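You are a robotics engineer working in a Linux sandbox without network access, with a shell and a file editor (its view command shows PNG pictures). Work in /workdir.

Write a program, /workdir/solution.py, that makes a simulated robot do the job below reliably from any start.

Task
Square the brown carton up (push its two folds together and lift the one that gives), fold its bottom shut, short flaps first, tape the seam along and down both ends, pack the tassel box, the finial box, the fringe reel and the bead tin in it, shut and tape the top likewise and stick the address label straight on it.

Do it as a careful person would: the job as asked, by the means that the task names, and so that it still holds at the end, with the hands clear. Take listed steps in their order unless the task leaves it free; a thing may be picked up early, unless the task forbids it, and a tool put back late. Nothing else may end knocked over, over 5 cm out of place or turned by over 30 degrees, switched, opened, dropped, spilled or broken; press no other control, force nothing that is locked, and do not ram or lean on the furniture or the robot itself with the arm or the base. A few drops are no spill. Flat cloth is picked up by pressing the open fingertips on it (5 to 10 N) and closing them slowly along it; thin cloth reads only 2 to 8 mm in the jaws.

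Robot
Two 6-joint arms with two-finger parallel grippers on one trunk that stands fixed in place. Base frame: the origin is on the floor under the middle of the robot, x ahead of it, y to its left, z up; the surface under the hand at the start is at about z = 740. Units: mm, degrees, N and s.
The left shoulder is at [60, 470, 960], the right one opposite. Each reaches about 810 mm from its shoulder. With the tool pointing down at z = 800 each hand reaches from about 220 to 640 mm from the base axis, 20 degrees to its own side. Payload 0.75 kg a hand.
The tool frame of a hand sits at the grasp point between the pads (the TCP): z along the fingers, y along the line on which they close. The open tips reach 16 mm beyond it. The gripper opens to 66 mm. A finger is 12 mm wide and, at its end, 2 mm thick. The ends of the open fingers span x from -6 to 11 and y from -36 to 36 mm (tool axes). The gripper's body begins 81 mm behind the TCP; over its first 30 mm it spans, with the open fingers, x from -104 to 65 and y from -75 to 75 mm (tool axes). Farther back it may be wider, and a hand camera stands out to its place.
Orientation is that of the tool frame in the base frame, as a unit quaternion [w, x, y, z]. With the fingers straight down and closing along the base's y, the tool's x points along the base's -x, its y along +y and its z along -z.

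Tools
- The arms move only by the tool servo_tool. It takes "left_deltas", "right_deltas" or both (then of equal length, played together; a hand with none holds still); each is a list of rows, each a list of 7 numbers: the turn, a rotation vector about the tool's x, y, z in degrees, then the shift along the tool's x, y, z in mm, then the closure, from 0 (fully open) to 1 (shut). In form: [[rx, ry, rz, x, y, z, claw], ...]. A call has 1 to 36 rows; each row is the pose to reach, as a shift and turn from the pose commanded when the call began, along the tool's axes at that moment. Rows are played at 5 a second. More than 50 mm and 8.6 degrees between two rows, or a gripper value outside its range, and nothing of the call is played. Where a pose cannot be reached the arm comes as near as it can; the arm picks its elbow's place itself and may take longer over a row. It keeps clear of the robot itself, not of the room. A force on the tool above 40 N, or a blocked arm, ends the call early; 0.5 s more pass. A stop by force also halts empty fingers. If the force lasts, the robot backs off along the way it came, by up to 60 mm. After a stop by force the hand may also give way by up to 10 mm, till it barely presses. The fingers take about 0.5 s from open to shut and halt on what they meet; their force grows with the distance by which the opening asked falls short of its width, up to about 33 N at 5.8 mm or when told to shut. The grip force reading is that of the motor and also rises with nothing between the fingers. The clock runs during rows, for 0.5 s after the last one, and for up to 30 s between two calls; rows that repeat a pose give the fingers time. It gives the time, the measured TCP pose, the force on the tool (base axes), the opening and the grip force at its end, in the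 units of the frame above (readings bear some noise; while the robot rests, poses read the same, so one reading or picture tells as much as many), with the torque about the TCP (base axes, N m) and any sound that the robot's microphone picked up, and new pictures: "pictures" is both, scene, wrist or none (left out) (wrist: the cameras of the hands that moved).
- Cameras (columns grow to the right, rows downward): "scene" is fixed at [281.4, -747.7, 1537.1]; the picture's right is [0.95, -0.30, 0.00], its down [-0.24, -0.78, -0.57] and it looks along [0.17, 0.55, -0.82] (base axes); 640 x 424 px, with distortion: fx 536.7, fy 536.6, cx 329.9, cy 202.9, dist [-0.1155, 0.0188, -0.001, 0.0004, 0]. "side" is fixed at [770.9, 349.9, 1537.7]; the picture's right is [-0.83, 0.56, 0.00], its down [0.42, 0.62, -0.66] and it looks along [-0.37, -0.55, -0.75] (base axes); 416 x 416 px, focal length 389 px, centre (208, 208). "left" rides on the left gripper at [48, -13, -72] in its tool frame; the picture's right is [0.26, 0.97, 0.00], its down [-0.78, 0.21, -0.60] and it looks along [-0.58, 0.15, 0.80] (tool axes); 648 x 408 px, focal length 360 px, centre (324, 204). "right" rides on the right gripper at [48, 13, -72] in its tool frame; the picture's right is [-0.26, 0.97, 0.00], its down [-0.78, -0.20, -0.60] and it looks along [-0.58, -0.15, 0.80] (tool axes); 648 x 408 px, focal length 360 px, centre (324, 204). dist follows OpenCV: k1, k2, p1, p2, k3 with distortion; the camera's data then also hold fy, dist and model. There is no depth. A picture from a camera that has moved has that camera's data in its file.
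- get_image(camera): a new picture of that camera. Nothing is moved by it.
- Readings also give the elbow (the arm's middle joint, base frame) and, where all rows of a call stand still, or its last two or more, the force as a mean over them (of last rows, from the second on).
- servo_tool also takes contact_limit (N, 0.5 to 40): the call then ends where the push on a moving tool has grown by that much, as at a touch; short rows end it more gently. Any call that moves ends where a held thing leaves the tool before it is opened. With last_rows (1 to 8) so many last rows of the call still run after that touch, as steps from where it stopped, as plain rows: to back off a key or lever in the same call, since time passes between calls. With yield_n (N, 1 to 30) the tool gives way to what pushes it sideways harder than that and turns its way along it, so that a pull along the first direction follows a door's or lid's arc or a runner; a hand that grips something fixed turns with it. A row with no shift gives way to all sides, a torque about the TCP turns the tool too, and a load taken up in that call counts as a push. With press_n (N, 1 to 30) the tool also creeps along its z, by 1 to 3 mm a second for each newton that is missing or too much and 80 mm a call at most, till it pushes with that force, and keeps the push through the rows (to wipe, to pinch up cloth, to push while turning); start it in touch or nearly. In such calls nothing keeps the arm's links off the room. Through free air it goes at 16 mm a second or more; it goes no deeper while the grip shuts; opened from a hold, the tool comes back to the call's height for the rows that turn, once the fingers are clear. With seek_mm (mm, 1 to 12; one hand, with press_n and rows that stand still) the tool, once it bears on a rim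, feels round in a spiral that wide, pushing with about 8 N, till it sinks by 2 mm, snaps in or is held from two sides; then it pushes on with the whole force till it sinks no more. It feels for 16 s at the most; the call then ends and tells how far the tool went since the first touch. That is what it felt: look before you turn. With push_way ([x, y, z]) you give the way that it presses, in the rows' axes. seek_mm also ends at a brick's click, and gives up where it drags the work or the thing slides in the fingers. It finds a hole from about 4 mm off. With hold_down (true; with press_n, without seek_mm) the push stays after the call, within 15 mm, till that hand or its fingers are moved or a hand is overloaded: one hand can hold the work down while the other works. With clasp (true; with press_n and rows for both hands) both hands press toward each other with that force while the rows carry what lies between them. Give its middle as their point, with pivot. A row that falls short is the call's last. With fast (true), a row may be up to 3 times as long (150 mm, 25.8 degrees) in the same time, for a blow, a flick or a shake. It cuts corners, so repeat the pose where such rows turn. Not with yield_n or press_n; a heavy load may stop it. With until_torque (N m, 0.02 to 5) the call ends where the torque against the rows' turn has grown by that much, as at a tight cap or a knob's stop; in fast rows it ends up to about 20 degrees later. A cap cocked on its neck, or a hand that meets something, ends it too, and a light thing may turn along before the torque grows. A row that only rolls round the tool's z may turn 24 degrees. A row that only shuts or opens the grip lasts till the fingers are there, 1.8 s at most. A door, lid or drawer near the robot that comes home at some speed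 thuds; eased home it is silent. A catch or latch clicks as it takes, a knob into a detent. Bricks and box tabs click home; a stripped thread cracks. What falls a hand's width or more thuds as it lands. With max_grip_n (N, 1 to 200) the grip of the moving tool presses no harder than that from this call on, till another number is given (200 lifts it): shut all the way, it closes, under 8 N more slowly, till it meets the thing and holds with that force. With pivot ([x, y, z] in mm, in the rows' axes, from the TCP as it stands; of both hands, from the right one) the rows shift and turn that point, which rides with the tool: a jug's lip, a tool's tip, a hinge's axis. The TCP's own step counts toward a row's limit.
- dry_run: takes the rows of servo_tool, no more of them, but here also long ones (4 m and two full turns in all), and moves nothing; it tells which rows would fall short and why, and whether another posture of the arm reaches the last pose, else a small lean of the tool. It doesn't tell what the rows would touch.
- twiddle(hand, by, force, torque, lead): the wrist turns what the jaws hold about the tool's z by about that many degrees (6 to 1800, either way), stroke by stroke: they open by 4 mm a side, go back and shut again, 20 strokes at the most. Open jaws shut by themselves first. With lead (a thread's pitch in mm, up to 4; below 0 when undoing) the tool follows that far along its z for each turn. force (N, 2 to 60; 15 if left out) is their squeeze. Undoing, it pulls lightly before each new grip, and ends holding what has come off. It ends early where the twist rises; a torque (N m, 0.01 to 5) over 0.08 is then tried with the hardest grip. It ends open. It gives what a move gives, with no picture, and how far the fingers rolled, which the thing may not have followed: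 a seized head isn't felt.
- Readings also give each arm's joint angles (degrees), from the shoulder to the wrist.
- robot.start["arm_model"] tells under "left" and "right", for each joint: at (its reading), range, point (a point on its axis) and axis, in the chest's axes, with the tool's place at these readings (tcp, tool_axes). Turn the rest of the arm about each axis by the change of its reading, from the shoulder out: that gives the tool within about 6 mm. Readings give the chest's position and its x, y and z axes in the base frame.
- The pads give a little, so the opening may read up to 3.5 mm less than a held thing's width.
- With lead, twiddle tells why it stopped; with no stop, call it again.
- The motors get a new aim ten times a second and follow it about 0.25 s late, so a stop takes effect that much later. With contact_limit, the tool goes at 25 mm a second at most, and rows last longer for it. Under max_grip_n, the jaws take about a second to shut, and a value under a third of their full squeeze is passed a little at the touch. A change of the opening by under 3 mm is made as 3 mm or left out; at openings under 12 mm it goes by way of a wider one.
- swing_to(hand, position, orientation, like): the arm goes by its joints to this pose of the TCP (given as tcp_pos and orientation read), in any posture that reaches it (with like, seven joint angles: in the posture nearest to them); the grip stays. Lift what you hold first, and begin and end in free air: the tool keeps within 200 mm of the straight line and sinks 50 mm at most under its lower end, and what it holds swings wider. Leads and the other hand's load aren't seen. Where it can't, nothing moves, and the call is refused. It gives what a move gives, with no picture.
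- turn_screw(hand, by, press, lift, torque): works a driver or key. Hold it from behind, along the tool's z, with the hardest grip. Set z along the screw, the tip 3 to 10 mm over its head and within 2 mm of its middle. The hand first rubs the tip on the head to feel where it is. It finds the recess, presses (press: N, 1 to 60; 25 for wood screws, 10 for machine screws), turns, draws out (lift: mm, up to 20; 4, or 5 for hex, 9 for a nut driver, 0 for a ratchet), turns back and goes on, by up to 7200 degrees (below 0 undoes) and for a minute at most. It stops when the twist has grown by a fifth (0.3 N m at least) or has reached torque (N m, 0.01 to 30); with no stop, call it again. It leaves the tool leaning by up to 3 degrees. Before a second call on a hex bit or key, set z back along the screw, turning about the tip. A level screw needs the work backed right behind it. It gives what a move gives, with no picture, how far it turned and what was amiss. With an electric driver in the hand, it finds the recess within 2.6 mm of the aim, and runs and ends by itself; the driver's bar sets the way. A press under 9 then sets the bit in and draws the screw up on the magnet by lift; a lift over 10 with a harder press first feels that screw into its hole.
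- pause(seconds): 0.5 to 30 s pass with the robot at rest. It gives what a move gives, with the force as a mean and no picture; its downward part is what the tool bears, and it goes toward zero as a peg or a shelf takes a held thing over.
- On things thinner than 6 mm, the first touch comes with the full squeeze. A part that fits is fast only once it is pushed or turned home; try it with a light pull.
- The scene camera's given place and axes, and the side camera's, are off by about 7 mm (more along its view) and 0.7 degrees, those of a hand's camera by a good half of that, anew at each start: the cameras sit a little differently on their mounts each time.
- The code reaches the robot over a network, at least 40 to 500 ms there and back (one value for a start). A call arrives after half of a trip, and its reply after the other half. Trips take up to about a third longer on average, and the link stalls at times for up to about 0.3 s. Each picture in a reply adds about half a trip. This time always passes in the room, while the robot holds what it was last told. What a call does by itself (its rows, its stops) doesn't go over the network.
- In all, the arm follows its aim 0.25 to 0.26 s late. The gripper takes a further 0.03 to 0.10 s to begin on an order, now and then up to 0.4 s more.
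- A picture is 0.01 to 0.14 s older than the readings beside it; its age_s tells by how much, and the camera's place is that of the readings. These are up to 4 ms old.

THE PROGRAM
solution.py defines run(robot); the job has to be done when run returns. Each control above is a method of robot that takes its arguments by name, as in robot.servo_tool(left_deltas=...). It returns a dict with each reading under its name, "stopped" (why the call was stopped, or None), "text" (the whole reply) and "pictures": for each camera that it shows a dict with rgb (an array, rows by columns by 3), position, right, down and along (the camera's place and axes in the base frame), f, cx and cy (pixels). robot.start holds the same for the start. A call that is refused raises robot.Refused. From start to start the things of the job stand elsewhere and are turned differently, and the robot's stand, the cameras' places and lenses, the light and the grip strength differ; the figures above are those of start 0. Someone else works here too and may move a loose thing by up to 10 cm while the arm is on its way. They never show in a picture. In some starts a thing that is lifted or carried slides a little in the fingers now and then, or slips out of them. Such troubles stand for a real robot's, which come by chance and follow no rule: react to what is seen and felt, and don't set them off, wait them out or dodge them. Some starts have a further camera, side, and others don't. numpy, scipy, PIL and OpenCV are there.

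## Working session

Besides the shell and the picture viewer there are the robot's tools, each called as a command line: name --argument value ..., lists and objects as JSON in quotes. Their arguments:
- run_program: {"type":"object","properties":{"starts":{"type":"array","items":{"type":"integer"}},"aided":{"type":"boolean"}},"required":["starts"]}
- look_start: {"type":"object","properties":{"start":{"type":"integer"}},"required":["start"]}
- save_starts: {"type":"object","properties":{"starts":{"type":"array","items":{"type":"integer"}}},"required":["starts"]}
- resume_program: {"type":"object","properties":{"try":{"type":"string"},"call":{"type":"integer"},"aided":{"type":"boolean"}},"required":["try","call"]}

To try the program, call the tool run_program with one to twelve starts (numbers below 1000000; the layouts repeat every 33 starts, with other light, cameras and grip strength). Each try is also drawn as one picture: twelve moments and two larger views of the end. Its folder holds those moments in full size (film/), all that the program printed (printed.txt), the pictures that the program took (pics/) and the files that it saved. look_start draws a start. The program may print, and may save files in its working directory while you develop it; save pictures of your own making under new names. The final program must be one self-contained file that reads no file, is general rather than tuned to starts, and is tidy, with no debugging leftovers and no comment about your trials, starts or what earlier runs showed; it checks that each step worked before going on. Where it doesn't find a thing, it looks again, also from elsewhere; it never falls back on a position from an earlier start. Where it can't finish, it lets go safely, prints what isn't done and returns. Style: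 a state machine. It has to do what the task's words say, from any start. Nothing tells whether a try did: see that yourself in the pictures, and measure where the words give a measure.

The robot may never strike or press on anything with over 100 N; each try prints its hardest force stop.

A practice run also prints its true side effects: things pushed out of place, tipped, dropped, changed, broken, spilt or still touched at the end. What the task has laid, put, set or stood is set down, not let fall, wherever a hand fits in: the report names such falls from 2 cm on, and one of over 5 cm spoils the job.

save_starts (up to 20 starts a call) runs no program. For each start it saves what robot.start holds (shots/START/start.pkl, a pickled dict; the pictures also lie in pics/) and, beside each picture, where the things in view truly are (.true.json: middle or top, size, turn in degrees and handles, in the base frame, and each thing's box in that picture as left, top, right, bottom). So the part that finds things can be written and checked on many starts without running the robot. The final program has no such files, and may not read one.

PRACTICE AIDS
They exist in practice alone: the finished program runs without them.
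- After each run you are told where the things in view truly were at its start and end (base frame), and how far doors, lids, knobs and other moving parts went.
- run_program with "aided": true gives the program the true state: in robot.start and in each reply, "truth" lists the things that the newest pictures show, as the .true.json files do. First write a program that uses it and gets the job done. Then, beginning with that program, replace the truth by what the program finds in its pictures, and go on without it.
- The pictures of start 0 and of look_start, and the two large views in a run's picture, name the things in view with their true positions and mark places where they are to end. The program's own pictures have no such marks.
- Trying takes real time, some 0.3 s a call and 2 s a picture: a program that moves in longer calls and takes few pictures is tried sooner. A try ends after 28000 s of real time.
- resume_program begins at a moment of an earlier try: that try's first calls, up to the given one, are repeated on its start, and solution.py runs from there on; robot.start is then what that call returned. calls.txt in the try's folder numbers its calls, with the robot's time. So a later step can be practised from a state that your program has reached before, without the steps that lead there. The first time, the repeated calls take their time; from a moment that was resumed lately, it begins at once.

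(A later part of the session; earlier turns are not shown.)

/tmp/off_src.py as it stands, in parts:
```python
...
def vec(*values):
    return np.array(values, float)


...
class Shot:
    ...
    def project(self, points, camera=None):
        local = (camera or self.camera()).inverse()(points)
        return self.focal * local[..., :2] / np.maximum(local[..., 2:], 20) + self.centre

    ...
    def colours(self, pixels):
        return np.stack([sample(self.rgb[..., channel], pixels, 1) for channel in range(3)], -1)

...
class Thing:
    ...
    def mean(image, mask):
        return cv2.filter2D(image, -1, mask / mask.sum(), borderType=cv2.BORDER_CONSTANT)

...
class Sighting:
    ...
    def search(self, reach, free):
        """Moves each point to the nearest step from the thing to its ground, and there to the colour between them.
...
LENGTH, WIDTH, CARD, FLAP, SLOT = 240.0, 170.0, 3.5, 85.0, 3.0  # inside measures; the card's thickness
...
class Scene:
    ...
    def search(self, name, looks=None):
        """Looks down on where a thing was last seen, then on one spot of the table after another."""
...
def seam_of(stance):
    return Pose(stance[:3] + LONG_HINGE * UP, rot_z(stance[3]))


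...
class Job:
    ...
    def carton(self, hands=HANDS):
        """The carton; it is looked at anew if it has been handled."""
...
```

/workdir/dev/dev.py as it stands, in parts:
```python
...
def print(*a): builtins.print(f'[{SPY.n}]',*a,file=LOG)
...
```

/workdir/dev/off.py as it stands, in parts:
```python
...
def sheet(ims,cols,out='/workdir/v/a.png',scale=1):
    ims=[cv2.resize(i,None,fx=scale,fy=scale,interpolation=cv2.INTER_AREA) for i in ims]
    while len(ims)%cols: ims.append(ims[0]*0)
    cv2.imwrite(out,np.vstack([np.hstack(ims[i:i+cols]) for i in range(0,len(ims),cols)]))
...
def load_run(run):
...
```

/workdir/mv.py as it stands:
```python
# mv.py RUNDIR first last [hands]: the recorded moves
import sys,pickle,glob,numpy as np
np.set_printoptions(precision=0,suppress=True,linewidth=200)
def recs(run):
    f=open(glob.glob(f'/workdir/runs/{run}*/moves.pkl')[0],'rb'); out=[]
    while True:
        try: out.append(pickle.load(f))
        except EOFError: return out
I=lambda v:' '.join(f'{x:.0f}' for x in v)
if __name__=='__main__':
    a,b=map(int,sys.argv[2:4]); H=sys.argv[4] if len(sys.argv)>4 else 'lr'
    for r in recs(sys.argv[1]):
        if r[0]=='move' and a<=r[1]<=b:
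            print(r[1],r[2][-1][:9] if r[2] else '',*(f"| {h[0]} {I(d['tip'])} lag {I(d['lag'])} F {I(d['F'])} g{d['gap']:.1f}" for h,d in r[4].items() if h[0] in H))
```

View /workdir/v/a.png

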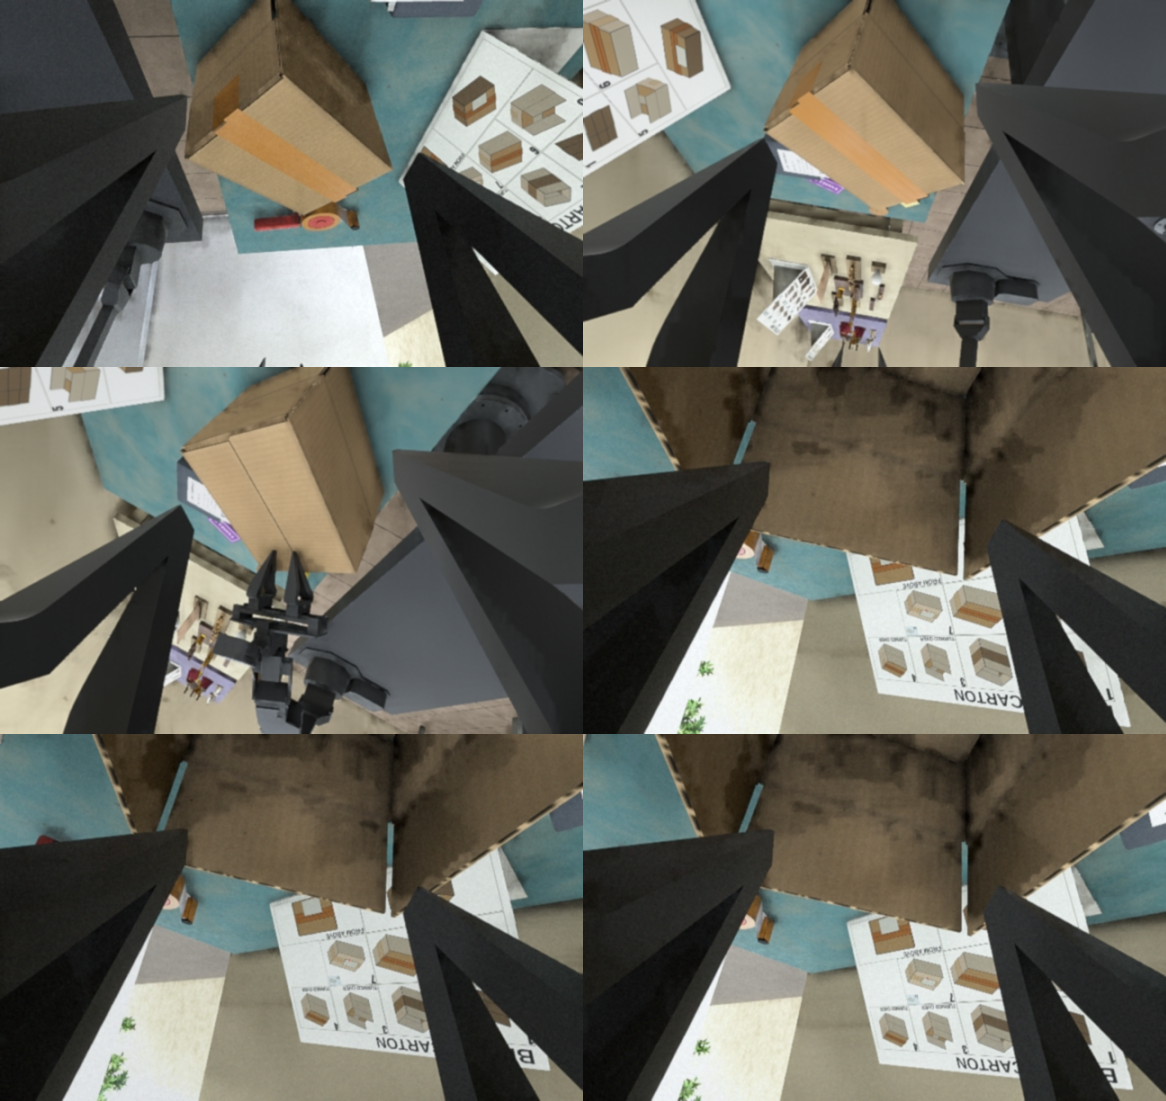

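```bash
cd /workdir; cat > /tmp/a.py <<'E'
exec(open('/workdir/dev/off.py').read())
shots,sees=load_run('062_start0')
seam=seam_of(vec(394.8,-166.9,876,134.2,180))
def face(t,y):
    "points along the strip's path"
    e=LENGTH/2+CARD
    x=np.clip(t,-e,e); z=CARD-np.maximum(np.abs(t)-e,0)
    return seam(np.stack([x,y,z],-1))
T,Y=np.meshgrid(np.arange(-200,200.,0.5),np.arange(-70,70.,0.5))
ims=[]
np.set_printoptions(precision=2,linewidth=250)
for n in (201,202):
    sh=shots[n]; c=sh.colours(sh.project(face(T,Y))); ims.append(np.uint8(c[...,::-1]*255))
    ratio=np.log(c[...,0]/c[...,2]); 
    mid=np.median(ratio[np.abs(Y[:,0])<12],0); side=np.median(ratio[(np.abs(Y[:,0])>35)&(np.abs(Y[:,0])<55)],0)
    print((mid-side)[::20])
    ims.append(cv2.cvtColor(np.uint8(np.clip(ratio*200,0,255)),cv2.COLOR_GRAY2BGR))
sheet(ims,1,scale=0.8)
E
python3 /tmp/a.py; ls runs | grep -E '^0(45|5[0-3])' | tr '\n' ' '; ls start0/pics
```

```text
[-0.23 -0.15 -0.15 -0.15 -0.03  0.22  0.23  0.37  0.08  0.31  0.25  0.26  0.28  0.31  0.34  0.37  0.37  0.37  0.37  0.36  0.36  0.39  0.41  0.41  0.44  0.47  0.47  0.46  0.42  0.41  0.37  0.37  0.33  0.5   0.6   0.62  0.63  0.64  0.57  0.04]
[-0.    0.    0.1   0.25  0.24  0.25  0.27  0.35  0.39  0.44  0.43  0.4   0.36  0.32  0.27  0.24  0.22  0.22  0.24  0.26  0.27  0.27  0.28  0.27  0.26  0.24  0.23  0.22  0.19  0.19  0.17  0.19  0.58  0.29  0.17  0.15 -0.08 -0.09 -0.12 -0.13]
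045_start18 050_start18 051_start18 052_start18 053_start18 000_left.json
000_left.png
000_right.json
000_right.png
000_scene.json
000_scene.png
000_side.json
000_side.png
```

View /workdir/v/a.png

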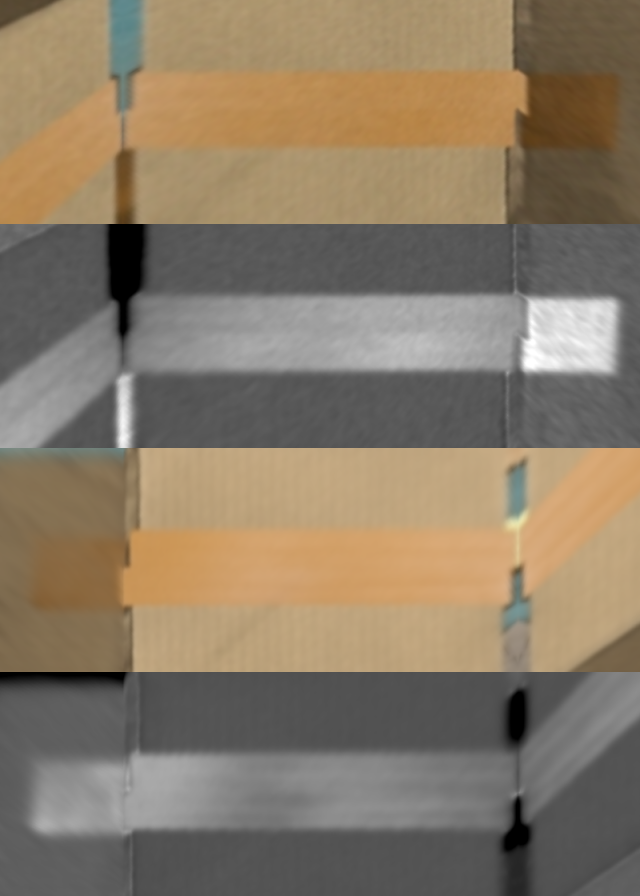

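```bash
cd /workdir; cat > /tmp/a.py <<'E'
exec(open('/workdir/dev/off.py').read())
import re
ims=[]
np.set_printoptions(precision=2,linewidth=250)
for run,ns in (('062_start0',(134,146,169)),('062_start18',(117,129,152,196,221,250)),('062_start5',(143,166,189,214,237,273))):
    shots,sees=load_run(run); log=open(f'runs/{run}/log.txt').read()
    for n in ns:
        l=re.search(rf'\[{n}\] +(see carton.*)',log).group(1); sh=shots[n]
        v=re.search(r'bottom (\S+) (\S+) (\S+) .*bb=(\d+).*fb=(\d+)',l).groups(); x,y,yaw=map(float,v[:3])
        m=re.search(r'see carton \[\s*(\S+)\s+(\S+)\s+(\S+)',l)
        if m: x,y,yaw=map(float,m.groups())
        seam=seam_of(vec(x,y,876,yaw,180)); X,Y=np.meshgrid(np.arange(-130,130.,1),np.arange(-100,100.,1))
        c=sh.colours(sh.project(seam(np.stack([X,Y,X*0+CARD],-1)))); ims.append(np.uint8(c[...,::-1]*255))
        prof=np.median(c.mean(2)[:,25:110],1)[25:175]; prof=np.median(sliding_window_view(prof,11),1)
        print(run,n,v[3:],'min/max %.2f'%(prof.min()/prof.max()))
sheet(ims,5,scale=0.8)
E
python3 /tmp/a.py; python3 mv.py 062_start18 106 127 | cut -c1-125
```

```text
062_start0 134 ('90', '90') min/max 0.95
062_start0 146 ('57', '53') min/max 0.16
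062_start0 169 ('90', '90') min/max 0.95
062_start18 117 ('90', '90') min/max 0.94
062_start18 129 ('60', '53') min/max 0.11
062_start18 152 ('90', '90') min/max 0.94
062_start18 196 ('58', '53') min/max 0.14
062_start18 221 ('90', '90') min/max 0.94
062_start18 250 ('62', '53') min/max 0.11
062_start5 143 ('90', '90') min/max 0.92
062_start5 166 ('58', '53') min/max 0.14
062_start5 189 ('90', '90') min/max 0.92
062_start5 214 ('56', '53') min/max 0.15
062_start5 237 ('90', '90') min/max 0.93
062_start5 273 ('57', '53') min/max 0.15
106 fold_long | l 437 -50 1052 lag -2 -1 -0 F -10 10 -4 g0.0 | r 276 -204 1052 lag 2 0 -0 F 7 2 3 g0.0
107 fold_long | l 433 -57 992 lag 1 -1 3 F 1 -1 5 g0.0 | r 281 -197 919 lag 0 0 -0 F 1 -2 4 g0.0
108 fold_long | l 372 -112 937 lag -1 -1 3 F 1 -2 11 g0.0 | r 290 -189 918 lag 2 1 -1 F -3 -2 2 g0.0
109 fold_long | l 432 -57 922 lag -0 -1 3 F 0 -1 4 g0.0 | r 280 -197 989 lag -1 0 0 F -0 1 -6 g0.0
110 fold_long | l 423 -63 918 lag -0 0 -1 F -2 3 1 g0.0 | r 376 -177 937 lag 3 1 2 F -5 -1 9 g0.0
111 fold_long | l 359 -115 1010 lag -3 -0 1 F -7 16 -5 g66.0 | r 376 -177 936 lag 3 1 2 F -6 -0 8 g0.0
112 fold_long | l 359 -120 936 lag 6 3 2 F 4 -3 13 g34.5 | r 377 -177 937 lag 3 1 2 F -4 0 8 g0.0
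113 fold_long | l 358 -120 935 lag 5 3 1 F 4 -5 20 g34.3 | r 378 -255 1033 lag -0 2 -2 F -1 1 -7 g0.0
116 look_from | l 358 -120 936 lag 5 2 2 F 4 -5 19 g34.3 | r 354 -441 1136 lag 0 2 -0 F 0 2 -6 g66.0
118 fold_long | l 444 -53 1048 lag 0 -1 -4 F 12 -13 3 g0.0 | r 288 -216 1054 lag 2 -1 2 F 7 2 2 g0.0
119 fold_long | l 438 -56 990 lag 1 2 1 F 1 -1 4 g0.0 | r 295 -209 917 lag 2 -1 -2 F 3 -1 4 g0.0
120 fold_long | l 379 -118 936 lag -2 -1 2 F 2 -3 10 g0.0 | r 302 -200 918 lag 1 0 -1 F -6 -4 0 g0.0
121 fold_long | l 436 -59 922 lag -1 -0 3 F 1 -3 4 g0.0 | r 293 -209 988 lag -0 -1 -1 F 0 1 -5 g0.0
122 fold_long | l 424 -71 920 lag -5 -4 1 F -6 5 0 g0.0 | r 388 -183 936 lag 2 1 1 F -6 -1 8 g0.0
123 fold_long | l 365 -122 1010 lag -5 -1 1 F -7 18 -4 g66.0 | r 388 -183 936 lag 2 2 2 F -5 -0 9 g0.0
124 fold_long | l 365 -131 956 lag 3 -1 22 F 0 -4 24 g38.9 | r 388 -184 934 lag 3 1 -0 F -3 1 7 g0.0
125 fold_long | l 362 -132 955 lag 1 -2 21 F -5 10 26 g39.2 | r 395 -261 1034 lag 1 1 -1 F -1 1 -5 g0.0
```

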